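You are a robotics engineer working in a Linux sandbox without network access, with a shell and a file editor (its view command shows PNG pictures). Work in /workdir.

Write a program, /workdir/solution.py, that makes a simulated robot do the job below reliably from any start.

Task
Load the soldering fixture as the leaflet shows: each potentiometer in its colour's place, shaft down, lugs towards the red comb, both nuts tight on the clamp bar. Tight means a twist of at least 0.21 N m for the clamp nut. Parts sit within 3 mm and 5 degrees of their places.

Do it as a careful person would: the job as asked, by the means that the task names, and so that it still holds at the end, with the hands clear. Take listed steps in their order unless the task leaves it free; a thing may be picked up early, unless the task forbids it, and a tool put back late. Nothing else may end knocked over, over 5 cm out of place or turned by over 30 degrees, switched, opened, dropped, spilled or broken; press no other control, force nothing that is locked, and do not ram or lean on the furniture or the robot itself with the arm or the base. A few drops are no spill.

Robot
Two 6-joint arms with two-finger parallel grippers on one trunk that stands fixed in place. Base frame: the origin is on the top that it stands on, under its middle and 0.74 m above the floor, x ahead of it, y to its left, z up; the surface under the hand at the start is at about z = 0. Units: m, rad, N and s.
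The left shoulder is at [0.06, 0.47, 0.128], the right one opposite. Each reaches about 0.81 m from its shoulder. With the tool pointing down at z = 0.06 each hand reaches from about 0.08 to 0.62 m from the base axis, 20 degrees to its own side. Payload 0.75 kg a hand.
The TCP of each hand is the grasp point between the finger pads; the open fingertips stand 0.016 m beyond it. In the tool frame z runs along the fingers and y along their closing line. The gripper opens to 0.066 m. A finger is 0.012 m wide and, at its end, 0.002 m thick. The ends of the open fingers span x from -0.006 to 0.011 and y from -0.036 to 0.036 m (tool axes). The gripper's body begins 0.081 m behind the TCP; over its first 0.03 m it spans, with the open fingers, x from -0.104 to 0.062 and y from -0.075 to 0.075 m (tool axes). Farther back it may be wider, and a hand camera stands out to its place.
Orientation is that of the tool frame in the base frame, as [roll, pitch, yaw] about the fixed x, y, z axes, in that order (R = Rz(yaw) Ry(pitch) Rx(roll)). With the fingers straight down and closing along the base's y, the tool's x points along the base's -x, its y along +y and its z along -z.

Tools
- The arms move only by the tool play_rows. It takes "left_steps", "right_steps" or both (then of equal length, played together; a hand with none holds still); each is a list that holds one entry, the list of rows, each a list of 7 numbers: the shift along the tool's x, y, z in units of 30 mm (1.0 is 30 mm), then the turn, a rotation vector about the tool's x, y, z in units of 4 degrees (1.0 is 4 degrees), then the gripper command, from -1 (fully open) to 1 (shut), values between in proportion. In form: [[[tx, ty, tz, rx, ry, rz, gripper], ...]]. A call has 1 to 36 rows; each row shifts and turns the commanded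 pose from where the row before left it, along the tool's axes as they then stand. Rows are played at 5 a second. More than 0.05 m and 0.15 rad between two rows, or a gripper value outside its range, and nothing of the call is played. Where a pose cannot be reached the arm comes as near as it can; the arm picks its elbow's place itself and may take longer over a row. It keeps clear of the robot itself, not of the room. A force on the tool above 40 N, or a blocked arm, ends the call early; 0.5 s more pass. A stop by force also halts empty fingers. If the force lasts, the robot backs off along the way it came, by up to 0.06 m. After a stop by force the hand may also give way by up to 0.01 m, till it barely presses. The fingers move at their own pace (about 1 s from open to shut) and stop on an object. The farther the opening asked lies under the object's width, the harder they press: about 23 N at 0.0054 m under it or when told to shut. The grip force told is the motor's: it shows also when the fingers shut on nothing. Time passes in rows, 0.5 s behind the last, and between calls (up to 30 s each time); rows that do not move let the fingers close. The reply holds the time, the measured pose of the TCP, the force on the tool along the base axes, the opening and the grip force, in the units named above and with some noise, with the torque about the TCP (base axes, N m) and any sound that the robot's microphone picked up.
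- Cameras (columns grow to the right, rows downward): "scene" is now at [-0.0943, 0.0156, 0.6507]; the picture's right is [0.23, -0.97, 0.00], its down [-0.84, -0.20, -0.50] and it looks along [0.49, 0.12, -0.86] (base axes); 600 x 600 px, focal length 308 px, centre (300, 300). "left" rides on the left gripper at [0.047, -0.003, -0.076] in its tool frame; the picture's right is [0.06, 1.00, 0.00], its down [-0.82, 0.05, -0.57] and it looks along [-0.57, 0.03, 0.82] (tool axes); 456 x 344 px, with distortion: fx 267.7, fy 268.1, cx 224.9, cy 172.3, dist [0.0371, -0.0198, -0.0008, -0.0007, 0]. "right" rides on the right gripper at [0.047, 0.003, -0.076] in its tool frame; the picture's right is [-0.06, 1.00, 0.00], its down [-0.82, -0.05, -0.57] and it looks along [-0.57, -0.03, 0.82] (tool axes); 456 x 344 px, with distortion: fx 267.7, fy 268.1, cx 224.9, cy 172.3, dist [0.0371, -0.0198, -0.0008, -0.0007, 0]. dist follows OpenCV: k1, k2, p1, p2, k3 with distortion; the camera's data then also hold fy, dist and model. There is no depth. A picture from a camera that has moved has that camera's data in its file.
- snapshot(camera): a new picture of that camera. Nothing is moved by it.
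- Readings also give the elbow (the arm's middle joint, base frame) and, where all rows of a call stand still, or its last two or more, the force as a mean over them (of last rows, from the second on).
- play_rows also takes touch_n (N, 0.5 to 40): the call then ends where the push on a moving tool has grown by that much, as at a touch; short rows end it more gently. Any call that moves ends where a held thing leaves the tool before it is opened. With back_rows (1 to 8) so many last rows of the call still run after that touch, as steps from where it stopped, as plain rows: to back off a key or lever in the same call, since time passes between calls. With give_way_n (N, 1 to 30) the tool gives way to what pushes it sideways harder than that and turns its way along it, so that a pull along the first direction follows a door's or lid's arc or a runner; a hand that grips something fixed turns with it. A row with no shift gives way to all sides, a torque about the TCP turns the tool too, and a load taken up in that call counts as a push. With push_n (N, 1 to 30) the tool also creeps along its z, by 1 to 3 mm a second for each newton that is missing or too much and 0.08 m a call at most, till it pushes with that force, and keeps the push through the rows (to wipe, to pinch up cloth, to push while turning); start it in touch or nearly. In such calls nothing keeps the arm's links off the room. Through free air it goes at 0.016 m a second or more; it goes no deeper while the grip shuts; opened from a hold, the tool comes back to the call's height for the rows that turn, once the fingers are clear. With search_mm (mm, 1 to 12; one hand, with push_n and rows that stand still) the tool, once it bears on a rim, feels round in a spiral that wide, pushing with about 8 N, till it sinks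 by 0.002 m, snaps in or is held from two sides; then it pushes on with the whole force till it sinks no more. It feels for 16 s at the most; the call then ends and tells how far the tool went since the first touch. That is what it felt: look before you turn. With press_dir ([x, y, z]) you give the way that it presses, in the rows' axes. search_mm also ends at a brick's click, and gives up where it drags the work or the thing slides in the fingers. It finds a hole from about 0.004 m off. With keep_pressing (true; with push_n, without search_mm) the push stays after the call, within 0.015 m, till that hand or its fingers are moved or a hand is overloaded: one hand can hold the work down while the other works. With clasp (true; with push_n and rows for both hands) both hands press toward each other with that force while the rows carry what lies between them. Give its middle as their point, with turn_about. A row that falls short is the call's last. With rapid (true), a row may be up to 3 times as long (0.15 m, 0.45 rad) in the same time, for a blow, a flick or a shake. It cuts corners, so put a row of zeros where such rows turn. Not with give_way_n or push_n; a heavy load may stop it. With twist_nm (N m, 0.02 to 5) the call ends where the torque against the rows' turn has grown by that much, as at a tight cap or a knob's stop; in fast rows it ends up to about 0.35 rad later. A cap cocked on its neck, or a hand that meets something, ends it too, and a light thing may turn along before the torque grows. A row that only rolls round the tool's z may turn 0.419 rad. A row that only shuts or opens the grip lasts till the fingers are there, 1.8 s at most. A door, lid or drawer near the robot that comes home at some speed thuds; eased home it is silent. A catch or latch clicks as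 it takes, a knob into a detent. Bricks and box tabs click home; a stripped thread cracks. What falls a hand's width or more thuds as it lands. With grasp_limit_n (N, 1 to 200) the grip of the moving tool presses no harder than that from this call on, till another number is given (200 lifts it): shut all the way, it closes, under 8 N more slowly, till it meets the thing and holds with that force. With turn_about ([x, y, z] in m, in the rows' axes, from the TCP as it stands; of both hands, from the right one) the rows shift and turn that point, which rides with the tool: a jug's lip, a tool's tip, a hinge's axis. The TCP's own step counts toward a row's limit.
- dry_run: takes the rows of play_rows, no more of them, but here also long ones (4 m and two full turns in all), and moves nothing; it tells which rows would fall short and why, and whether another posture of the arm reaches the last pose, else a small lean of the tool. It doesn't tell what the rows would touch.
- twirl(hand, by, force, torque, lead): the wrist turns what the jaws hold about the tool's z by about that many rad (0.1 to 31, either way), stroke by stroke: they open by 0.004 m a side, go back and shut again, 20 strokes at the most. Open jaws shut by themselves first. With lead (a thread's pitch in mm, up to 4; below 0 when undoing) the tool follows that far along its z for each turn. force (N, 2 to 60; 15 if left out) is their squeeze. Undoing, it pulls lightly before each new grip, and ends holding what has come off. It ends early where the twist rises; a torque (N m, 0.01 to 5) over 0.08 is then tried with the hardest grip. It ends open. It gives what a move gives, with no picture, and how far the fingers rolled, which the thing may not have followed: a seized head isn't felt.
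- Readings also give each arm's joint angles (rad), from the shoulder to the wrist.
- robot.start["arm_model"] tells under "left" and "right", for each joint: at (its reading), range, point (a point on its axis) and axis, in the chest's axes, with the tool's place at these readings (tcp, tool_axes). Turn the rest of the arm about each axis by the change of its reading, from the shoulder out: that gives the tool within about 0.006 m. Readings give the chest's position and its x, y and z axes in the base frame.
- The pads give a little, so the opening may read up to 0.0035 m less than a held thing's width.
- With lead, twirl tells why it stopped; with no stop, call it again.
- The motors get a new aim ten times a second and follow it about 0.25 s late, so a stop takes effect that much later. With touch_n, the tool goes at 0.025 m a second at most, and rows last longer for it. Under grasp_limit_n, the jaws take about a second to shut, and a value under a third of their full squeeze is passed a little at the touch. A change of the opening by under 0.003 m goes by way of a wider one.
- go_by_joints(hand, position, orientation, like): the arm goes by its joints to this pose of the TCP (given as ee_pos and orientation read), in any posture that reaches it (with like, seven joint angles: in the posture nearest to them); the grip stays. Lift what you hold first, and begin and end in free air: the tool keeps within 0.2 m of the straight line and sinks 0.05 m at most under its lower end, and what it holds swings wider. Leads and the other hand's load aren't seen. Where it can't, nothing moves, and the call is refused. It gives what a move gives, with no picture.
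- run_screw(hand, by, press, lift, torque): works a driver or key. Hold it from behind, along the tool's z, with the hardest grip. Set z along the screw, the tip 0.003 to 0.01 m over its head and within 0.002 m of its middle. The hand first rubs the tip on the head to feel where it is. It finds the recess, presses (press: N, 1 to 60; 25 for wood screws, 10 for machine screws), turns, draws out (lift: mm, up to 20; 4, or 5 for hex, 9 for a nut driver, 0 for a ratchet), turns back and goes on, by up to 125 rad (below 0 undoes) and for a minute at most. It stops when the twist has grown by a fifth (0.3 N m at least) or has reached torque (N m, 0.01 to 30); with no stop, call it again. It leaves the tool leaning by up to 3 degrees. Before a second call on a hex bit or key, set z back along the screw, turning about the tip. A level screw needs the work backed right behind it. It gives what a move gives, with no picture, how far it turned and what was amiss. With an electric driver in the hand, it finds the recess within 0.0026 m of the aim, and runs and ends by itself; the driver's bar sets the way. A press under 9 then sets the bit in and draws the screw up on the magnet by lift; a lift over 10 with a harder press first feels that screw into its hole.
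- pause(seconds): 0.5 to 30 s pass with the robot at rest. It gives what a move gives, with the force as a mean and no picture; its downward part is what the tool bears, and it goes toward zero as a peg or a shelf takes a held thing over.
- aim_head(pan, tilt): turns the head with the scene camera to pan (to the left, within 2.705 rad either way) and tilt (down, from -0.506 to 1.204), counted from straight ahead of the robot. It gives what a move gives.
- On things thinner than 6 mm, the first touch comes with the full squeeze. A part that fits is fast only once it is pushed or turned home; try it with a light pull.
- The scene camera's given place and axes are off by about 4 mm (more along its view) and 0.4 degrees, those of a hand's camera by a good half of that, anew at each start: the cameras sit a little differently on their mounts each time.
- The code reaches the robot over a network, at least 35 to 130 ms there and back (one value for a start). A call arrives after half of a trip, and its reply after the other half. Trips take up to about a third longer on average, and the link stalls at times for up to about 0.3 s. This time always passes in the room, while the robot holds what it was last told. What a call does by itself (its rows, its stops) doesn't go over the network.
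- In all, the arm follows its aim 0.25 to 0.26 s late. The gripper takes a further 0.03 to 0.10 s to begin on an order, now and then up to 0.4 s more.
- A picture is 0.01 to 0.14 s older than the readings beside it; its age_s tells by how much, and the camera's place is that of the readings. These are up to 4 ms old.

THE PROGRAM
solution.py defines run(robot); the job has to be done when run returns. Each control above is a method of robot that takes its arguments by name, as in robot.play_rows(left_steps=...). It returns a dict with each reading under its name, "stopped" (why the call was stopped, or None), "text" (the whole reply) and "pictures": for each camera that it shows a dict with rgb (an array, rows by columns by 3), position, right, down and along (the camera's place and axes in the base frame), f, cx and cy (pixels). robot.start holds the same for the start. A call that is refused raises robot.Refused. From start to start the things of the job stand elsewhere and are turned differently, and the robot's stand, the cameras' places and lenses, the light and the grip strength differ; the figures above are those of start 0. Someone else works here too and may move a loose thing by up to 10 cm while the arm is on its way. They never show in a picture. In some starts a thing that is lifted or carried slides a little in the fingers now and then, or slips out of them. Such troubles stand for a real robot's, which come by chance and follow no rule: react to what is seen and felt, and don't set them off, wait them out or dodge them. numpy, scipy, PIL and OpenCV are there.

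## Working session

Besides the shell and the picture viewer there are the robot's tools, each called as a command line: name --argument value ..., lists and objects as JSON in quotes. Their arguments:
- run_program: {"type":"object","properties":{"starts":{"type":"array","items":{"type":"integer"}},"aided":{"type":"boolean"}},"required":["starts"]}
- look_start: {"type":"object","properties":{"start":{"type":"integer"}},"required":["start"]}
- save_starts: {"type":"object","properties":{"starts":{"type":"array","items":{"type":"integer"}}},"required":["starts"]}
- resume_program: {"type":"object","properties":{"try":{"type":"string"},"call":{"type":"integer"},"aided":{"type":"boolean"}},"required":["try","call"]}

Start 0 reads:
t: 0.0
left_ee_pos: [0.2985, 0.4189, 0.2836]
left_orientation: [3.139, -0.005, -3.14]
left_wrist_force: [0.9, 0.4, 0.0]
left_wrist_torque: [0.03, 0.02, -0.03]
left_opening: 0.066
left_grip_force: 0.1
left_joint angles: [0.211, -0.361, 0.0, 1.752, -0.002, 1.758, 0.213]
left_elbow: [0.011, 0.481, 0.43]
right_ee_pos: [0.396, -0.4703, 0.2045]
right_orientation: [-3.14, -0.009, -3.138]
right_wrist_force: [-0.1, -0.7, 0.2]
right_wrist_torque: [-0.03, 0.02, -0.02]
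right_opening: 0.066
right_grip_force: 0.1
right_joint angles: [0.0, -0.068, 0.0, 1.73, -0.002, 1.491, -0.003]
right_elbow: [0.0989, -0.47, 0.431]
chest position: [-0.0, -0.0, 0.1278]
chest axes: [[1.0, 0.0, 0.0], [0.0, 1.0, 0.0], [0.0, 0.0, 1.0]]
head pan, tilt: [0.234, 1.044]
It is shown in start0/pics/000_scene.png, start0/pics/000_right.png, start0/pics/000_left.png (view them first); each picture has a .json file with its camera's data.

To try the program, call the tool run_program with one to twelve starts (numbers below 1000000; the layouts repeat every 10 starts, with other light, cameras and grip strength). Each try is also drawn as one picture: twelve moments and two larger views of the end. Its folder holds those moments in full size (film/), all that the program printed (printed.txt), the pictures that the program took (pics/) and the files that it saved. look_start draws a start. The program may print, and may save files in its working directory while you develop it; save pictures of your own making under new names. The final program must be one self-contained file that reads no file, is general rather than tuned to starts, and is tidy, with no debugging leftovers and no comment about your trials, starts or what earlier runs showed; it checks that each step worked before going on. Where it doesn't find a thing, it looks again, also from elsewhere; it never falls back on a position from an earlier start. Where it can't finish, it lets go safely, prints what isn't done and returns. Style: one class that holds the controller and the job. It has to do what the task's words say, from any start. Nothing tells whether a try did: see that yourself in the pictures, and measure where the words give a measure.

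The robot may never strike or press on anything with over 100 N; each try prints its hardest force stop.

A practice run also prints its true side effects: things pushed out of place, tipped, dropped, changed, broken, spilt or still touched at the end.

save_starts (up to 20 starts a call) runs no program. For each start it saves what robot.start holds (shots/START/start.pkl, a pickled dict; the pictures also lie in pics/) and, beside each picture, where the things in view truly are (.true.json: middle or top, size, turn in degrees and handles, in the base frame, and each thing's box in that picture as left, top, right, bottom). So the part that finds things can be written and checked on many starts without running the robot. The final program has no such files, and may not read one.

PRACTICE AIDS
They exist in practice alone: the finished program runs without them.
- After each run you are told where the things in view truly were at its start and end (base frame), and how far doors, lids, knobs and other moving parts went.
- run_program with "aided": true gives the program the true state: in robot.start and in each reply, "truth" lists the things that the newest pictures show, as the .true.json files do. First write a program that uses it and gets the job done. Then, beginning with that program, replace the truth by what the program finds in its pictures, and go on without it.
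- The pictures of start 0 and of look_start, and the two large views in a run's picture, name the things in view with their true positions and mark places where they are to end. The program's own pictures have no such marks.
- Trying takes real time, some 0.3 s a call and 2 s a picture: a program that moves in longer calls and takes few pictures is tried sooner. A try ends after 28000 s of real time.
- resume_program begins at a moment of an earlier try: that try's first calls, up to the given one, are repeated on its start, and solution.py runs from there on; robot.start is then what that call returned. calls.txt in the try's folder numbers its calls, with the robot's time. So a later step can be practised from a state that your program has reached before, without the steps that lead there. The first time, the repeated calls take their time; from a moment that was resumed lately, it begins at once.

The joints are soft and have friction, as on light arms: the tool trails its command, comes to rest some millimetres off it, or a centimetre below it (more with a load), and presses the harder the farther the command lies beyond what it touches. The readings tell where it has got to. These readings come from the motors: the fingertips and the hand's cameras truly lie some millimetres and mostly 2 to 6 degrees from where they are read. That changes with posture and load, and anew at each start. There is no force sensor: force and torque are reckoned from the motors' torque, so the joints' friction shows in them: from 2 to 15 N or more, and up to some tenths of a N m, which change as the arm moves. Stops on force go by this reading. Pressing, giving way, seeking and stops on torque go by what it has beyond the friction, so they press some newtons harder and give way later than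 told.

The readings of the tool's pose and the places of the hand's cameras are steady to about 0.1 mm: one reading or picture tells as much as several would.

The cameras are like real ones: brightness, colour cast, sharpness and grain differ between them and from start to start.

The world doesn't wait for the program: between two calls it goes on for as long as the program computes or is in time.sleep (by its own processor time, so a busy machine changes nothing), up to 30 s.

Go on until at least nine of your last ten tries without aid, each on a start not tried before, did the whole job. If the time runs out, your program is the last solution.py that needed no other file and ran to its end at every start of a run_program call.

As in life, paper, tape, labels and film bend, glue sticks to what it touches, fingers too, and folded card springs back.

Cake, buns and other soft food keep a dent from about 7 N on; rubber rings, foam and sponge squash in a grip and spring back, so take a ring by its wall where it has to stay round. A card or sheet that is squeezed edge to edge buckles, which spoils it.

```bash
cd /workdir; ls -laR . | head -50; cat start0/pics/*.json; nproc; free -g; python3 -c "import cv2, scipy, numpy, sys; print(cv2.__version__, scipy.__version__, numpy.__version__, sys.version)"
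```

```text
.:
total 16
drwxr-xr-x  4 agent agent 4096 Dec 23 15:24 .
drwxr-xr-x 22 root  root  4096 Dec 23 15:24 ..
drwxr-xr-x  2 agent agent 4096 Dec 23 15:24 pics
drwxr-xr-x  3 agent agent 4096 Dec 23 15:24 start0

./pics:
total 8
drwxr-xr-x 2 agent agent 4096 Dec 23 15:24 .
drwxr-xr-x 4 agent agent 4096 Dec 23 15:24 ..

./start0:
total 12
drwxr-xr-x 3 agent agent 4096 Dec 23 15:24 .
drwxr-xr-x 4 agent agent 4096 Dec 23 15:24 ..
drwxr-xr-x 2 agent agent 4096 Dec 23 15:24 pics

./start0/pics:
total 888
drwxr-xr-x 2 agent agent   4096 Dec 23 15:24 .
drwxr-xr-x 3 agent agent   4096 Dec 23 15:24 ..
-rw-r--r-- 1 agent agent    276 Jan  1  1970 000_left.json
-rw-r--r-- 1 agent agent 201609 Jan  1  1970 000_left.png
-rw-r--r-- 1 agent agent    280 Jan  1  1970 000_right.json
-rw-r--r-- 1 agent agent 194916 Jan  1  1970 000_right.png
-rw-r--r-- 1 agent agent    196 Jan  1  1970 000_scene.json
-rw-r--r-- 1 agent agent 485615 Jan  1  1970 000_scene.png
{"position": [0.2524, 0.4164, 0.3593], "right": [-0.0616, 0.9981, 0.0034], "down": [0.8195, 0.0486, 0.571], "along": [0.5698, 0.038, -0.8209], "f": 267.7, "cx": 224.9, "cy": 172.3, "fy": 268.1, "dist": [0.0371, -0.0198, -0.0008, -0.0007, 0], "model": "radial", "age_s": 0.083}{"position": [0.3494, -0.4668, 0.2804], "right": [0.0564, 0.9984, -0.001], "down": [0.8219, -0.0459, 0.5678], "along": [0.5669, -0.0329, -0.8231], "f": 267.7, "cx": 224.9, "cy": 172.3, "fy": 268.1, "dist": [0.0371, -0.0198, -0.0008, -0.0007, 0], "model": "radial", "age_s": 0.083}{"position": [-0.0943, 0.0156, 0.6507], "right": [0.231, -0.973, 0.0], "down": [-0.8406, -0.1996, -0.5035], "along": [0.4899, 0.1163, -0.864], "f": 307.7, "cx": 300.0, "cy": 300.0, "age_s": 0.081}2
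               total        used        free      shared  buff/cache   available
Mem:               3           0           3           0           0           3
Swap:              0           0           0
4.12.0 1.16.1 2.3.5 3.13.15 (main, Aug  5 2026, 12:25:43) [GCC 15.3.0]
```

View /workdir/start0/pics/000_scene.png

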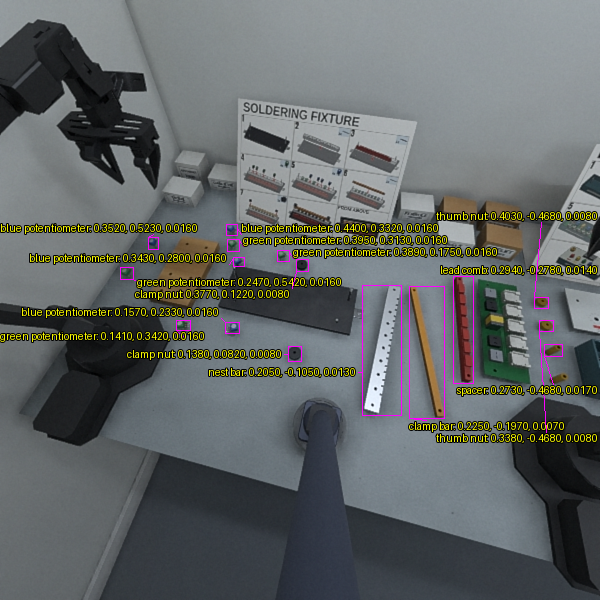

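View /workdir/start0/pics/000_right.png

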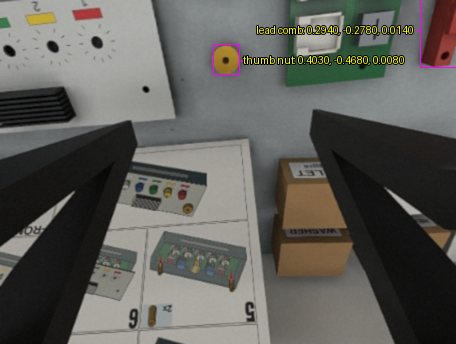

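View /workdir/start0/pics/000_left.png

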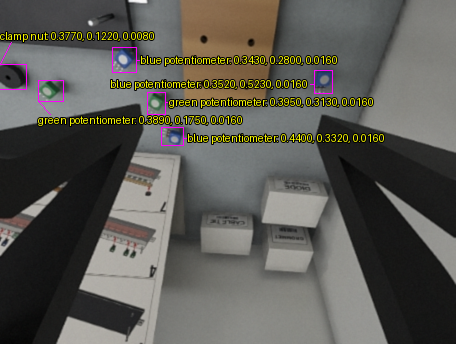

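save_starts --starts '[0,1,2,3,4,5,6,7,8,9]'

```text
shots/0: start.pkl, pics/000_scene.true.json, pics/000_right.true.json, pics/000_left.true.json
shots/1: start.pkl, pics/000_scene.true.json, pics/000_right.true.json, pics/000_left.true.json
shots/2: start.pkl, pics/000_scene.true.json, pics/000_right.true.json, pics/000_left.true.json
shots/3: start.pkl, pics/000_scene.true.json, pics/000_right.true.json, pics/000_left.true.json
shots/4: start.pkl, pics/000_scene.true.json, pics/000_right.true.json, pics/000_left.true.json
shots/5: start.pkl, pics/000_scene.true.json, pics/000_right.true.json, pics/000_left.true.json
shots/6: start.pkl, pics/000_scene.true.json, pics/000_right.true.json, pics/000_left.true.json
shots/7: start.pkl, pics/000_scene.true.json, pics/000_right.true.json, pics/000_left.true.json
shots/8: start.pkl, pics/000_scene.true.json, pics/000_right.true.json, pics/000_left.true.json
shots/9: start.pkl, pics/000_scene.true.json, pics/000_right.true.json, pics/000_left.true.json
```

```bash
cd /workdir; ls shots/0/pics; cat shots/0/pics/000_scene.true.json; echo; python3 -c "
import pickle
d=pickle.load(open('shots/0/start.pkl','rb'))
for k,v in d.items():
    if k=='pictures':
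        for c,p in v.items(): print(c,{a:(b if a!='rgb' else b.shape) for a,b in p.items()})
    else: print(k,':',v)
"
```

```text
000_left.json
000_left.png
000_left.true.json
000_right.json
000_right.png
000_right.true.json
000_scene.json
000_scene.png
000_scene.true.json
{"time_s": 0.0, "things": [{"name": "nest bar", "centre": [0.205, -0.105, 0.013], "size": [0.306, 0.028, 0.025], "yaw": -4.0, "tilt": 0, "foot_top_z": [0.0, 0.025], "box": [362, 285, 401, 415]}, {"name": "clamp bar", "centre": [0.225, -0.197, 0.007], "size": [0.306, 0.014, 0.014], "yaw": 13.0, "tilt": 0, "foot_top_z": [0.0, 0.014], "box": [409, 286, 444, 418]}, {"name": "lead comb", "centre": [0.294, -0.278, 0.014], "size": [0.266, 0.014, 0.028], "yaw": -177.0, "tilt": 0, "foot_top_z": [0.0, 0.028], "box": [453, 276, 473, 383]}, {"name": "green potentiometer", "centre": [0.141, 0.342, 0.016], "size": [0.016, 0.028, 0.032], "yaw": 21.0, "tilt": 0, "foot_top_z": [0.0, 0.032], "box": [176, 320, 190, 330]}, {"name": "green potentiometer", "centre": [0.395, 0.313, 0.016], "size": [0.016, 0.028, 0.032], "yaw": 61.0, "tilt": 0, "foot_top_z": [0.0, 0.032], "box": [227, 239, 239, 251]}, {"name": "blue potentiometer", "centre": [0.352, 0.523, 0.016], "size": [0.016, 0.028, 0.032], "yaw": 94.0, "tilt": 0, "foot_top_z": [0.0, 0.032], "box": [148, 237, 158, 249]}, {"name": "green potentiometer", "centre": [0.389, 0.175, 0.016], "size": [0.016, 0.028, 0.032], "yaw": 38.0, "tilt": 0, "foot_top_z": [0.0, 0.032], "box": [277, 250, 289, 261]}, {"name": "blue potentiometer", "centre": [0.44, 0.332, 0.016], "size": [0.016, 0.028, 0.032], "yaw": -13.0, "tilt": 0, "foot_top_z": [0.0, 0.032], "box": [226, 224, 237, 235]}, {"name": "blue potentiometer", "centre": [0.343, 0.28, 0.016], "size": [0.016, 0.028, 0.032], "yaw":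 44.0, "tilt": 0, "foot_top_z": [0.0, 0.032], "box": [233, 257, 244, 266]}, {"name": "green potentiometer", "centre": [0.247, 0.542, 0.016], "size": [0.016, 0.028, 0.032], "yaw": 86.0, "tilt": 0, "foot_top_z": [0.0, 0.032], "box": [120, 267, 133, 279]}, {"name": "blue potentiometer", "centre": [0.157, 0.233, 0.016], "size": [0.016, 0.028, 0.032], "yaw": -151.0, "tilt": 0, "foot_top_z": [0.0, 0.032], "box": [225, 322, 239, 333]}, {"name": "clamp nut", "centre": [0.138, 0.082, 0.008], "size": [0.03, 0.03, 0.015], "yaw": 68.0, "tilt": 0, "foot_top_z": [0.0, 0.015], "box": [288, 346, 301, 361]}, {"name": "clamp nut", "centre": [0.377, 0.122, 0.008], "size": [0.03, 0.03, 0.015], "yaw": 94.0, "tilt": 0, "foot_top_z": [0.0, 0.015], "box": [296, 259, 308, 271]}, {"name": "thumb nut", "centre": [0.403, -0.468, 0.008], "size": [0.025, 0.025, 0.015], "yaw": 90.0, "tilt": 0, "foot_top_z": [0.0, 0.015], "box": [534, 297, 548, 308]}, {"name": "thumb nut", "centre": [0.338, -0.468, 0.008], "size": [0.025, 0.025, 0.015], "yaw": 90.0, "tilt": 0, "foot_top_z": [0.0, 0.015], "box": [539, 320, 553, 331]}, {"name": "spacer", "centre": [0.273, -0.468, 0.017], "size": [0.014, 0.014, 0.034], "yaw": 90.0, "tilt": 0, "foot_top_z": [0.0, 0.034], "box": [544, 344, 562, 356]}]}
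stopped : None
text : t: 0.0
left_ee_pos: [0.2985, 0.4189, 0.2836]
left_orientation: [3.139, -0.005, -3.14]
left_wrist_force: [0.9, 0.4, 0.0]
left_wrist_torque: [0.03, 0.02, -0.03]
left_opening: 0.066
left_grip_force: 0.1
left_joint angles: [0.211, -0.361, 0.0, 1.752, -0.002, 1.758, 0.213]
left_elbow: [0.011, 0.481, 0.43]
right_ee_pos: [0.396, -0.4703, 0.2045]
right_orientation: [-3.14, -0.009, -3.138]
right_wrist_force: [-0.1, -0.7, 0.2]
right_wrist_torque: [-0.03, 0.02, -0.02]
right_opening: 0.066
right_grip_force: 0.1
right_joint angles: [0.0, -0.068, 0.0, 1.73, -0.002, 1.491, -0.003]
right_elbow: [0.0989, -0.47, 0.431]
chest position: [-0.0, -0.0, 0.1278]
chest axes: [[1.0, 0.0, 0.0], [0.0, 1.0, 0.0], [0.0, 0.0, 1.0]]
head pan, tilt: [0.234, 1.044]
t : 0.0
left_ee_pos : [0.2985, 0.4189, 0.2836]
left_orientation : [3.139, -0.005, -3.14]
left_wrist_force : [0.9, 0.4, 0.0]
left_wrist_torque : [0.03, 0.02, -0.03]
left_opening : 0.066
left_grip_force : 0.1
left_joint angles : [0.211, -0.361, 0.0, 1.752, -0.002, 1.758, 0.213]
left_elbow : [0.011, 0.481, 0.43]
right_ee_pos : [0.396, -0.4703, 0.2045]
right_orientation : [-3.14, -0.009, -3.138]
right_wrist_force : [-0.1, -0.7, 0.2]
right_wrist_torque : [-0.03, 0.02, -0.02]
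right_opening : 0.066
right_grip_force : 0.1
right_joint angles : [0.0, -0.068, 0.0, 1.73, -0.002, 1.491, -0.003]
right_elbow : [0.0989, -0.47, 0.431]
chest position : [-0.0, -0.0, 0.1278]
chest axes : [[1.0, 0.0, 0.0], [0.0, 1.0, 0.0], [0.0, 0.0, 1.0]]
head pan, tilt : [0.234, 1.044]
scene {'position': array([-0.0943,  0.0156,  0.6507]), 'right': array([ 0.231, -0.973,  0.   ]), 'down': array([-0.8406, -0.1996, -0.5035]), 'along': array([ 0.4899,  0.1163, -0.864 ]), 'f': 307.7, 'cx': 300.0, 'cy': 300.0, 'age_s': 0.081, 'rgb': (600, 600, 3)}
right {'position': array([ 0.3494, -0.4668,  0.2804]), 'right': array([ 0.0564,  0.9984, -0.001 ]), 'down': array([ 0.8219, -0.0459,  0.5678]), 'along': array([ 0.5669, -0.0329, -0.8231]), 'f': 267.7, 'cx': 224.9, 'cy': 172.3, 'fy': 268.1, 'dist': array([ 0.0371, -0.0198, -0.0008, -0.0007,  0.    ]), 'model': 'radial', 'age_s': 0.083, 'rgb': (344, 456, 3)}
left {'position': array([0.2524, 0.4164, 0.3593]), 'right': array([-0.0616,  0.9981,  0.0034]), 'down': array([0.8195, 0.0486, 0.571 ]), 'along': array([ 0.5698,  0.038 , -0.8209]), 'f': 267.7, 'cx': 224.9, 'cy': 172.3, 'fy': 268.1, 'dist': array([ 0.0371, -0.0198, -0.0008, -0.0007,  0.    ]), 'model': 'radial', 'age_s': 0.083, 'rgb': (344, 456, 3)}
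arm_model : {'left': {'at': [0.21188, -0.36059, 0.0, 1.75231, -0.00087, 1.75667, 0.21293], 'range': [[-3.05433, 3.05433], [-1.81514, 1.22173], [0.0, 0.0], [0.03491, 3.10669], [-3.05433, 3.05433], [-1.8326, 2.19911], [-3.05433, 3.05433]], 'point': [[0.06, 0.47, -0.048], [0.06, 0.47, 0.0], [0.06, 0.47, 0.0], [0.011, 0.4805, 0.3018], [0.2034, 0.4392, 0.3374], [0.2996, 0.4185, 0.3552], [0.2989, 0.4187, 0.2505]], 'axis': [[0.0, 0.0, -1.0], [0.2102, 0.9776, 0.0], [0.0, 0.0, 0.0], [0.2102, 0.9776, 0.0], [-0.962, 0.2069, -0.1782], [0.2101, 0.9777, 0.0009], [0.0064, -0.0023, 1.0]], 'slides': [False, False, False, False, False, False, False], 'tcp': [0.2984, 0.4189, 0.1555], 'tool_axes': [[-1.0, -0.002, 0.0056], [-0.002, 1.0, 0.0023], [-0.0056, 0.0023, -1.0]]}, 'right': {'at': [0.00035, -0.06789, 0.0, 1.72945, -0.00157, 1.49016, -0.00401], 'range': [[-3.05433, 3.05433], [-1.81514, 1.22173], [0.0, 0.0], [0.03491, 3.10669], [-3.05433, 3.05433], [-1.8326, 2.19911], [-3.05433, 3.05433]], 'point': [[0.06, -0.47, -0.048], [0.06, -0.47, 0.0], [0.06, -0.47, 0.0], [0.0991, -0.47, 0.3034], [0.2982, -0.4699, 0.2853], [0.3978, -0.4699, 0.2762], [0.3968, -0.47, 0.1715]], 'axis': [[0.0, 0.0, 1.0], [-0.0004, 1.0, 0.0], [0.0, 0.0, 0.0], [-0.0004, 1.0, 0.0], [0.9959, 0.0004, -0.0906], [-0.0005, 1.0, -0.0016], [-0.0101, -0.0016, -0.9999]], 'slides': [False, False, False, False, False, False, False], 'tcp': [0.3959, -0.4702, 0.0765], 'tool_axes': [[-1.0, -0.0037, 0.0093], [-0.0037, 1.0, -0.0016], [-0.0093, -0.0016, -1.0]]}}
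```

```bash
cd /workdir; mkdir -p tmp; python3 -c "
import cv2, numpy as np
ims=[cv2.imread(f'shots/{i}/pics/000_scene.png') for i in range(10)]
cv2.imwrite('tmp/a.png',np.vstack([np.hstack([im[60:500] for im in ims[0:3]]),np.hstack([im[60:500] for im in ims[3:6]])]))
cv2.imwrite('tmp/b.png',np.vstack([np.hstack([im[60:500] for im in ims[6:8]]),np.hstack([im[60:500] for im in ims[8:10]])]))
cv2.imwrite('tmp/c.png',cv2.resize(ims[0][90:430,110:490],None,fx=4,fy=4,interpolation=cv2.INTER_CUBIC))
"
```

```text
(no output)
```

View /workdir/tmp/a.png

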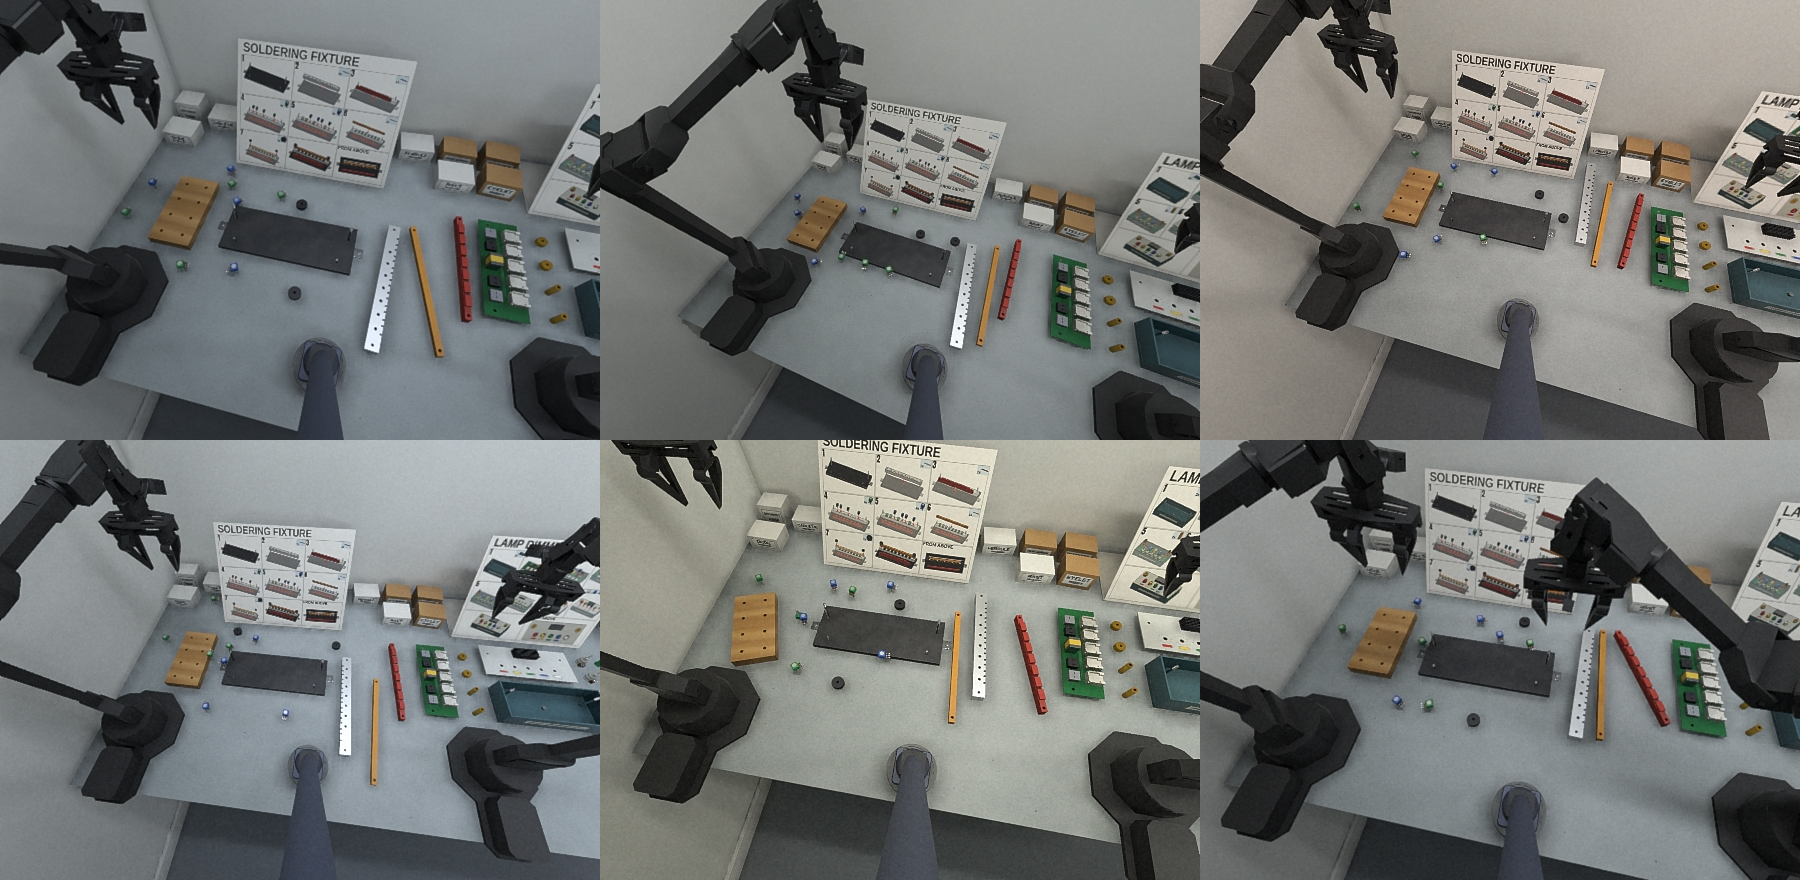

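View /workdir/tmp/b.png

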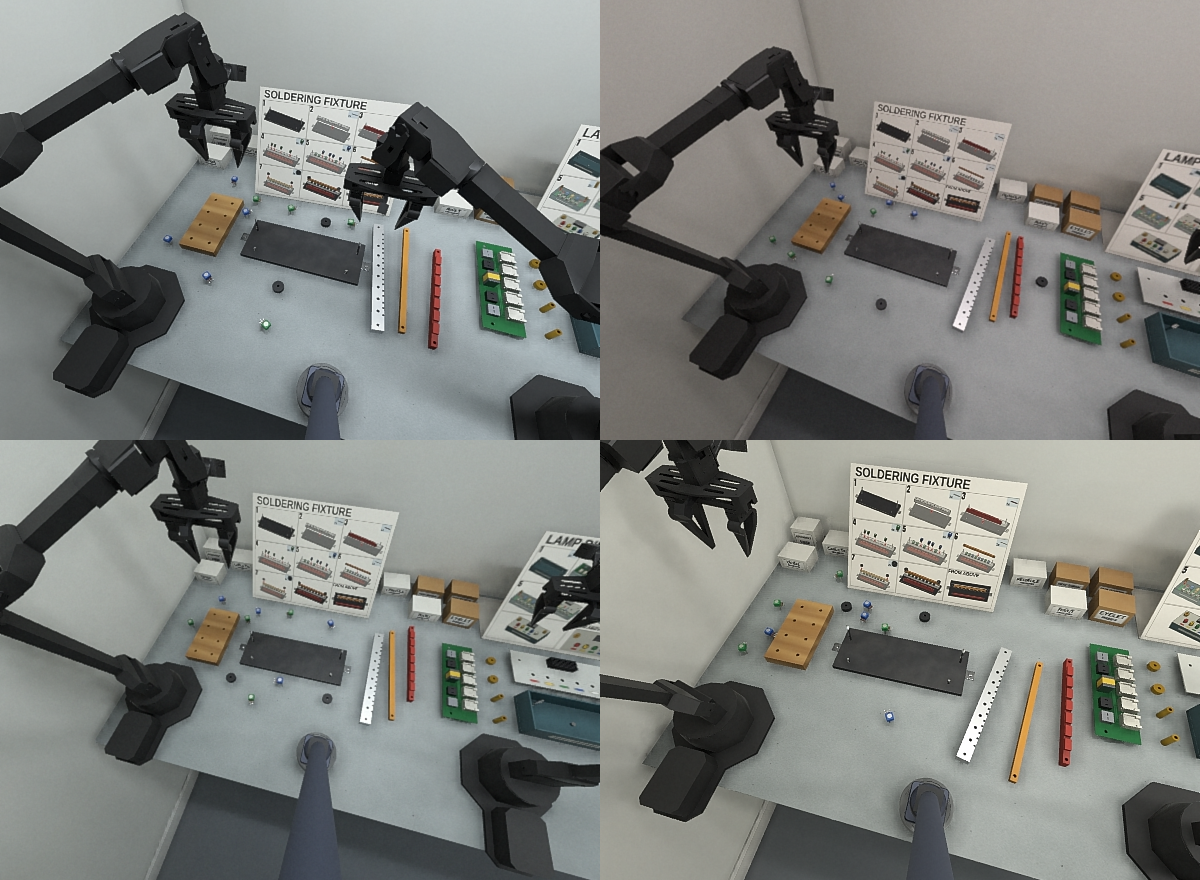

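View /workdir/tmp/c.png

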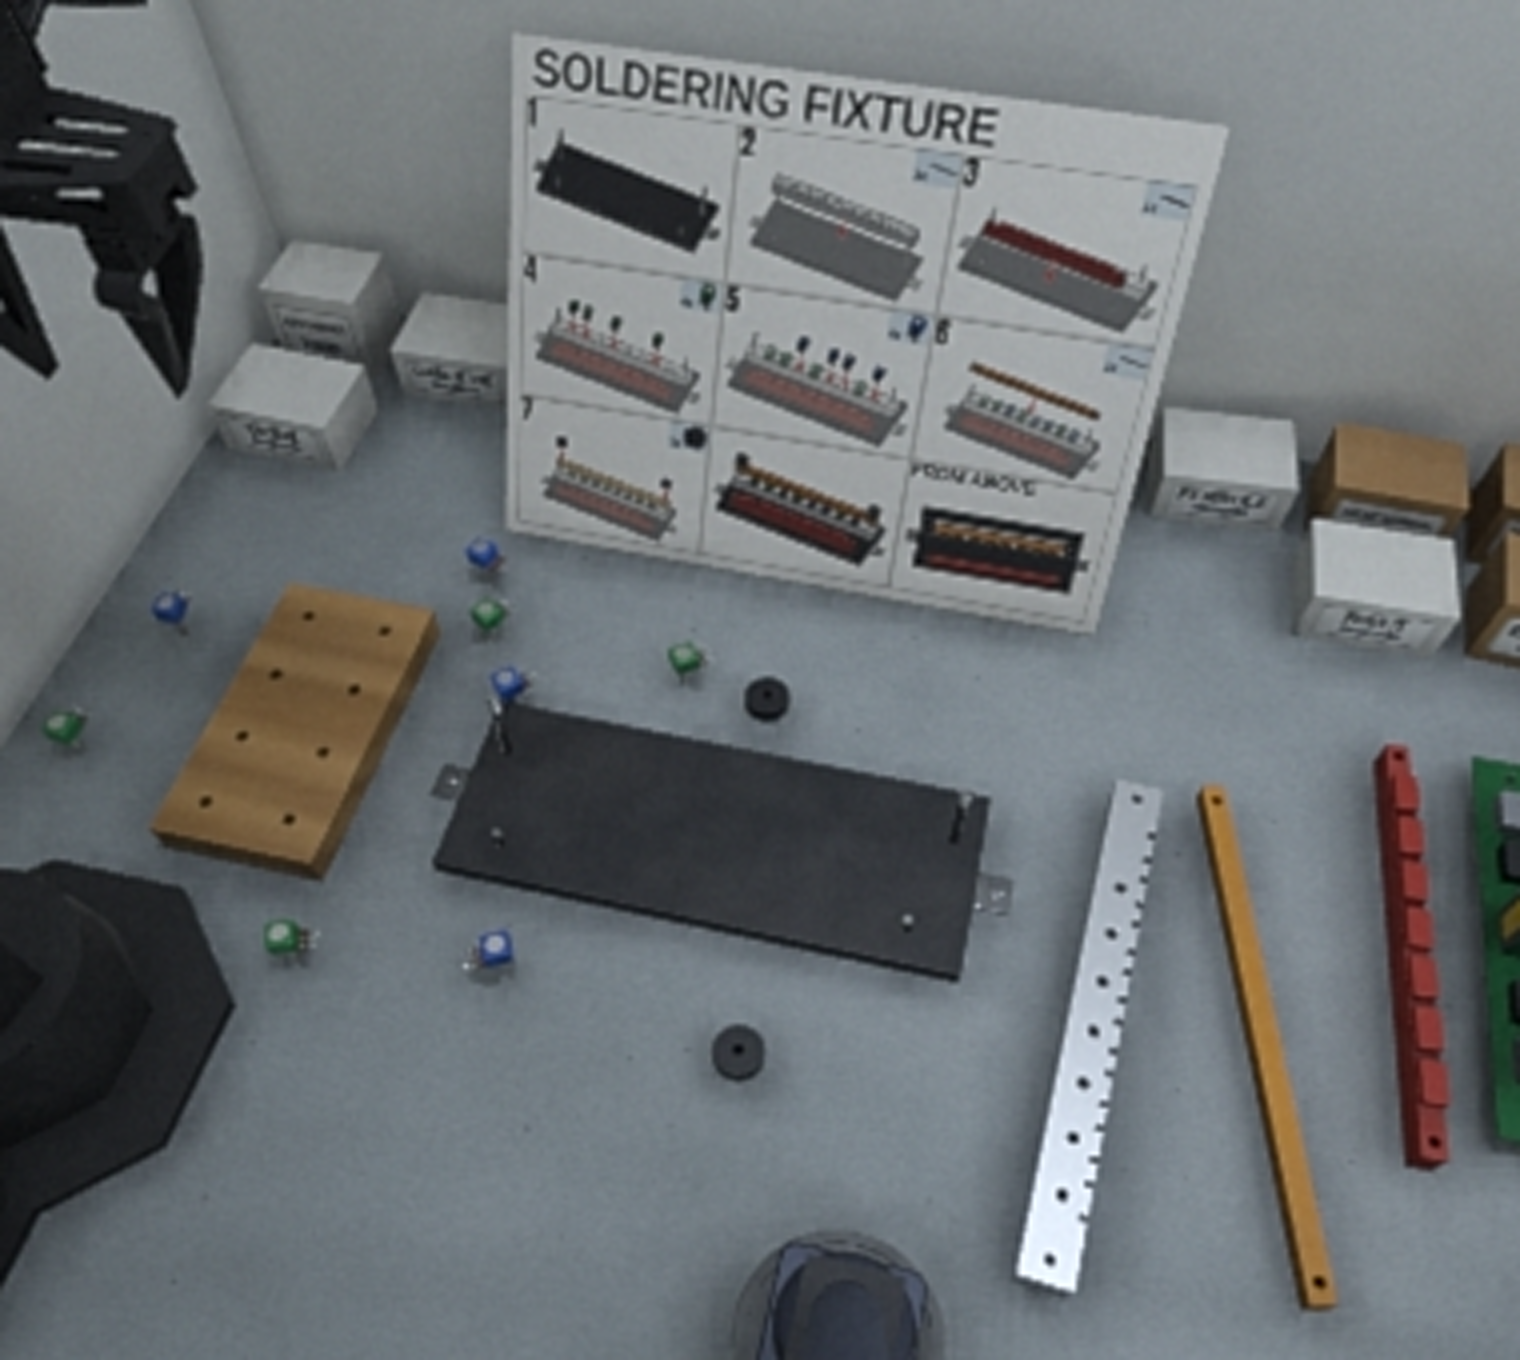

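```bash
cd /workdir; python3 -c "
import json,pickle
for i in range(10):
    seen={}
    for c in ['scene','left','right']:
        d=json.load(open(f'shots/{i}/pics/000_{c}.true.json'))
        for t in d['things']:
            seen[(t['name'],tuple(t['centre']))]=t
    s=pickle.load(open(f'shots/{i}/start.pkl','rb'))
    print('---',i,s['left_ee_pos'],s['right_ee_pos'],s['chest position'],s['arm_model']['left']['point'][1], s['pictures']['scene']['f'],s['pictures']['left']['f'])
    print('; '.join(f\"{k[0][:7]} {k[1][0]:.3f},{k[1][1]:.3f},{k[1][2]:.3f} y{t['yaw']:.0f}\"+(f' T{t[\"tilt\"]}' if t['tilt'] else '') for k,t in sorted(seen.items()) if k[0] not in ('thumb nut','spacer')))
"
```

```text
--- 0 [0.2985, 0.4189, 0.2836] [0.396, -0.4703, 0.2045] [-0.0, -0.0, 0.1278] [0.06, 0.47, 0.0] 307.7 267.7
blue po 0.157,0.233,0.016 y-151; blue po 0.343,0.280,0.016 y44; blue po 0.352,0.523,0.016 y94; blue po 0.440,0.332,0.016 y-13; clamp b 0.225,-0.197,0.007 y13; clamp n 0.138,0.082,0.008 y68; clamp n 0.377,0.122,0.008 y94; green p 0.141,0.342,0.016 y21; green p 0.247,0.542,0.016 y86; green p 0.389,0.175,0.016 y38; green p 0.395,0.313,0.016 y61; lead co 0.294,-0.278,0.014 y-177; nest ba 0.205,-0.105,0.013 y-4
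--- 1 [0.2848, 0.3069, 0.3557] [0.3962, -0.4693, 0.2048] [-0.0, 0.0001, 0.128] [0.06, 0.47, 0.0] 246.3 267.7
blue po 0.154,0.377,0.016 y43; blue po 0.292,0.531,0.016 y51; blue po 0.348,0.576,0.016 y-82; blue po 0.377,0.332,0.016 y-28; clamp b 0.252,-0.110,0.007 y0; clamp n 0.364,0.128,0.008 y135; clamp n 0.375,0.018,0.008 y-26; green p 0.193,0.241,0.016 y-79; green p 0.197,0.316,0.016 y99; green p 0.199,0.165,0.016 y-40; green p 0.412,0.235,0.016 y-93; lead co 0.315,-0.159,0.014 y-4; nest ba 0.224,-0.045,0.013 y4
--- 2 [0.3738, 0.4315, 0.2998] [0.3959, -0.4702, 0.2045] [0.0001, 0.0, 0.1279] [0.06, 0.47, 0.0] 245.3 267.7
blue po 0.092,0.336,0.016 y16; blue po 0.162,0.268,0.016 y48; blue po 0.430,0.312,0.016 y55; blue po 0.440,0.184,0.016 y149; clamp b 0.349,-0.182,0.007 y-5; clamp n 0.327,-0.067,0.008 y-106; clamp n 0.395,0.019,0.008 y-21; green p 0.190,0.143,0.016 y-56; green p 0.198,0.544,0.016 y-38; green p 0.335,0.329,0.016 y-86; green p 0.451,0.461,0.016 y59; lead co 0.340,-0.265,0.014 y169; nest ba 0.404,-0.125,0.013 y0
--- 3 [0.373, 0.3967, 0.2924] [0.3958, -0.4704, 0.2047] [-0.0002, 0.0, 0.1279] [0.06, 0.47, 0.0] 234.2 267.7
blue po 0.129,0.078,0.016 y-98; blue po 0.133,0.307,0.016 y105; blue po 0.280,0.299,0.020 y-148; blue po 0.381,0.218,0.016 y-108; clamp b 0.132,-0.176,0.007 y-3; clamp n 0.399,-0.055,0.008 y60; clamp n 0.419,0.290,0.008 y19; green p 0.308,0.350,0.020 y99 T5; green p 0.342,0.291,0.016 y-17; green p 0.357,0.516,0.016 y78; green p 0.552,0.407,0.016 y24; lead co 0.291,-0.245,0.014 y3; nest ba 0.194,-0.091,0.013 y-179
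--- 4 [0.362, 0.4565, 0.3024] [0.3959, -0.4701, 0.2049] [0.0, 0.0001, 0.128] [0.06, 0.47, 0.0] 300.7 267.7
blue po 0.255,0.105,0.016 y8; blue po 0.323,0.327,0.016 y-72; blue po 0.445,0.282,0.016 y-66; blue po 0.472,0.125,0.016 y-5; clamp b 0.272,-0.066,0.007 y2; clamp n 0.170,0.200,0.008 y-111; clamp n 0.423,0.097,0.008 y33; green p 0.191,0.301,0.016 y46; green p 0.344,0.346,0.016 y-176 T180; green p 0.432,0.229,0.016 y-100; green p 0.439,0.493,0.016 y122; lead co 0.306,-0.244,0.014 y12; nest ba 0.339,-0.120,0.013 y2
--- 5 [0.2986, 0.2935, 0.2995] [0.2889, -0.0225, 0.2376] [-0.0001, -0.0, 0.128] [0.06, 0.47, 0.0] 310.8 267.7
blue po 0.173,0.300,0.016 y-22; blue po 0.399,0.113,0.016 y-57; blue po 0.448,0.172,0.016 y20; blue po 0.476,0.366,0.016 y170; clamp b 0.330,-0.146,0.007 y-180; clamp n 0.168,0.129,0.008 y-9; clamp n 0.471,0.062,0.008 y-13; dimmer  0.358,-0.365,0.029 y0; fixture 0.626,0.146,0.133 y-91; green p 0.179,0.236,0.016 y-158; green p 0.341,0.518,0.016 y-62; green p 0.349,0.308,0.016 y143; green p 0.387,0.034,0.016 y-58; lead co 0.360,-0.234,0.014 y24; nest ba 0.321,-0.101,0.013 y-3; potenti 0.338,0.405,0.012 y-90
--- 6 [0.3009, 0.2913, 0.3017] [0.2885, -0.031, 0.2376] [0.0, -0.0001, 0.128] [0.06, 0.47, 0.0] 285.3 267.7
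blue po 0.167,0.332,0.016 y-28; blue po 0.242,0.496,0.016 y176; blue po 0.396,0.321,0.016 y41; blue po 0.504,0.413,0.016 y-91; clamp b 0.323,-0.139,0.007 y2; clamp n 0.198,0.160,0.008 y136; clamp n 0.433,0.094,0.008 y-96; dimmer  0.358,-0.365,0.029 y0; fixture 0.598,0.134,0.133 y-87; green p 0.097,0.157,0.016 y153; green p 0.441,0.019,0.016 y0; green p 0.447,0.199,0.016 y35; green p 0.451,0.310,0.016 y15; lead co 0.287,-0.215,0.014 y-1; nest ba 0.308,-0.072,0.013 y7; potenti 0.338,0.405,0.012 y-90
--- 7 [0.3156, 0.3916, 0.2844] [0.3963, -0.4704, 0.2045] [-0.0001, -0.0, 0.1279] [0.06, 0.47, 0.0] 259.8 267.7
blue po 0.462,0.448,0.016 y77; blue po 0.470,0.191,0.016 y-147; blue po 0.492,0.278,0.016 y9; blue po 0.507,0.511,0.016 y135; clamp b 0.360,-0.114,0.007 y-2; clamp n 0.150,0.171,0.008 y57; clamp n 0.365,-0.223,0.008 y153; green p 0.166,0.330,0.016 y102; green p 0.193,0.469,0.016 y-24; green p 0.227,0.565,0.016 y143; green p 0.437,0.322,0.016 y146; lead co 0.367,-0.156,0.014 y1; nest ba 0.306,-0.049,0.013 y-6
--- 8 [0.291, 0.3017, 0.3162] [0.3961, -0.4696, 0.2048] [-0.0001, 0.0001, 0.128] [0.06, 0.47, 0.0] 236.8 267.7
blue po 0.175,0.152,0.016 y-172; blue po 0.414,0.038,0.016 y-50; blue po 0.416,0.293,0.016 y110; blue po 0.435,0.429,0.016 y26; clamp b 0.293,-0.173,0.007 y4; clamp n 0.156,0.296,0.008 y12; clamp n 0.159,0.001,0.008 y83; green p 0.100,0.209,0.016 y-79; green p 0.316,0.497,0.016 y124; green p 0.367,0.313,0.016 y-60; green p 0.428,0.186,0.016 y-167; lead co 0.341,-0.227,0.014 y-178; nest ba 0.263,-0.116,0.013 y-1
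--- 9 [0.2828, 0.4207, 0.3117] [0.3958, -0.4699, 0.2042] [-0.0002, 0.0002, 0.1278] [0.06, 0.47, 0.0] 309.2 267.7
blue po 0.164,0.118,0.016 y121; blue po 0.310,0.472,0.016 y-8; blue po 0.417,0.258,0.016 y-105; blue po 0.461,0.257,0.016 y-18; clamp b 0.244,-0.180,0.007 y-8; clamp n 0.455,0.322,0.008 y-88; clamp n 0.472,0.104,0.008 y-176; green p 0.254,0.522,0.016 y112; green p 0.400,0.188,0.016 y15; green p 0.409,0.496,0.016 y20; green p 0.556,0.381,0.016 y-153; lead co 0.285,-0.262,0.014 y-2; nest ba 0.259,-0.085,0.013 y-12
```

look_start --start 4

```text
t: 0.0
left_ee_pos: [0.362, 0.4565, 0.3024]
left_orientation: [-3.141, -0.009, 3.14]
left_wrist_force: [-0.1, 0.5, 0.8]
left_wrist_torque: [-0.02, 0.05, 0.03]
left_opening: 0.066
left_grip_force: 0.1
left_joint angles: [0.044, -0.157, 0.0, 1.497, 0.002, 1.81, 0.042]
left_elbow: [0.0721, 0.4689, 0.434]
right_ee_pos: [0.3959, -0.4701, 0.2049]
right_orientation: [3.14, -0.009, 3.138]
right_wrist_force: [0.4, 0.3, 0.4]
right_wrist_torque: [-0.01, -0.01, -0.03]
right_opening: 0.066
right_grip_force: 0.1
right_joint angles: [0.0, -0.068, 0.0, 1.728, 0.002, 1.491, 0.002]
right_elbow: [0.099, -0.4701, 0.4312]
chest position: [0.0, 0.0001, 0.128]
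chest axes: [[1.0, 0.0, 0.0], [0.0, 1.0, 0.0], [0.0, 0.0, 1.0]]
head pan, tilt: [0.176, 1.121]
pictures: runs/002_start4/pics/000_scene.png, runs/002_start4/pics/000_right.png, runs/002_start4/pics/000_left.png
```

```bash
cd /workdir; cat shots/5/pics/000_right.true.json | python3 -c "
import json,sys
for t in json.load(sys.stdin)['things']: print(t)"; python3 -c "
import cv2, numpy as np
a=cv2.imread('shots/4/pics/000_scene.png')
cv2.imwrite('tmp/c.png',cv2.resize(a[50:330,110:450],None,fx=4,fy=4,interpolation=cv2.INTER_CUBIC))
ims=[cv2.imread(f'shots/{i}/pics/000_left.png') for i in (3,4,9)]+[cv2.imread(f'shots/5/pics/000_right.png')]
cv2.imwrite('tmp/b.png',cv2.resize(np.vstack([np.hstack(ims[:2]),np.hstack(ims[2:])]),None,fx=2,fy=2,interpolation=cv2.INTER_CUBIC))
"
```

```text
{'name': 'nest bar', 'centre': [0.321, -0.101, 0.013], 'size': [0.306, 0.028, 0.025], 'yaw': -3.0, 'tilt': 0, 'foot_top_z': [0.0, 0.025], 'box': [142, -6, 198, 188]}
{'name': 'clamp bar', 'centre': [0.33, -0.146, 0.007], 'size': [0.306, 0.014, 0.014], 'yaw': -180.0, 'tilt': 0, 'foot_top_z': [0.0, 0.014], 'box': [100, -7, 170, 189]}
{'name': 'lead comb', 'centre': [0.36, -0.234, 0.014], 'size': [0.266, 0.014, 0.028], 'yaw': 24.0, 'tilt': 0, 'foot_top_z': [0.0, 0.028], 'box': [-10, 5, 145, 194]}
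{'name': 'green potentiometer', 'centre': [0.179, 0.236, 0.016], 'size': [0.016, 0.028, 0.032], 'yaw': -158.0, 'tilt': 0, 'foot_top_z': [0.0, 0.032]}
{'name': 'green potentiometer', 'centre': [0.341, 0.518, 0.016], 'size': [0.016, 0.028, 0.032], 'yaw': -62.0, 'tilt': 0, 'foot_top_z': [0.0, 0.032]}
{'name': 'blue potentiometer', 'centre': [0.448, 0.172, 0.016], 'size': [0.016, 0.028, 0.032], 'yaw': 20.0, 'tilt': 0, 'foot_top_z': [0.0, 0.032]}
{'name': 'green potentiometer', 'centre': [0.349, 0.308, 0.016], 'size': [0.016, 0.028, 0.032], 'yaw': 143.0, 'tilt': 0, 'foot_top_z': [0.0, 0.032]}
{'name': 'blue potentiometer', 'centre': [0.173, 0.3, 0.016], 'size': [0.016, 0.028, 0.032], 'yaw': -22.0, 'tilt': 0, 'foot_top_z': [0.0, 0.032]}
{'name': 'blue potentiometer', 'centre': [0.476, 0.366, 0.016], 'size': [0.016, 0.028, 0.032], 'yaw': 170.0, 'tilt': 0, 'foot_top_z': [0.0, 0.032]}
{'name': 'green potentiometer', 'centre': [0.387, 0.034, 0.016], 'size': [0.016, 0.028, 0.032], 'yaw': -58.0, 'tilt': 0, 'foot_top_z': [0.0, 0.032], 'box': [283, 114, 306, 142]}
{'name': 'blue potentiometer', 'centre': [0.399, 0.113, 0.016], 'size': [0.016, 0.028, 0.032], 'yaw': -57.0, 'tilt': 0, 'foot_top_z': [0.0, 0.032], 'box': [357, 121, 371, 129]}
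{'name': 'clamp nut', 'centre': [0.168, 0.129, 0.008], 'size': [0.03, 0.03, 0.015], 'yaw': -9.0, 'tilt': 0, 'foot_top_z': [0.0, 0.015]}
{'name': 'clamp nut', 'centre': [0.471, 0.062, 0.008], 'size': [0.03, 0.03, 0.015], 'yaw': -13.0, 'tilt': 0, 'foot_top_z': [0.0, 0.015], 'box': [296, 167, 321, 189]}
{'name': 'potentiometer rack', 'centre': [0.338, 0.405, 0.012], 'size': [0.104, 0.2, 0.024], 'yaw': -90.0, 'tilt': 0, 'foot_top_z': [0.0, 0.024]}
{'name': 'fixture leaflet', 'centre': [0.626, 0.146, 0.133], 'size': [0.42, 0.193, 0.265], 'yaw': -91.0, 'tilt': 0, 'foot_top_z': [0.0, 0.265], 'box': [219, 204, 459, 350]}
{'name': 'dimmer board', 'centre': [0.358, -0.365, 0.029], 'size': [0.25, 0.092, 0.029], 'yaw': 0.0, 'tilt': 0, 'foot_top_z': [0.014, 0.043], 'box': [-10, 95, 33, 180]}
```

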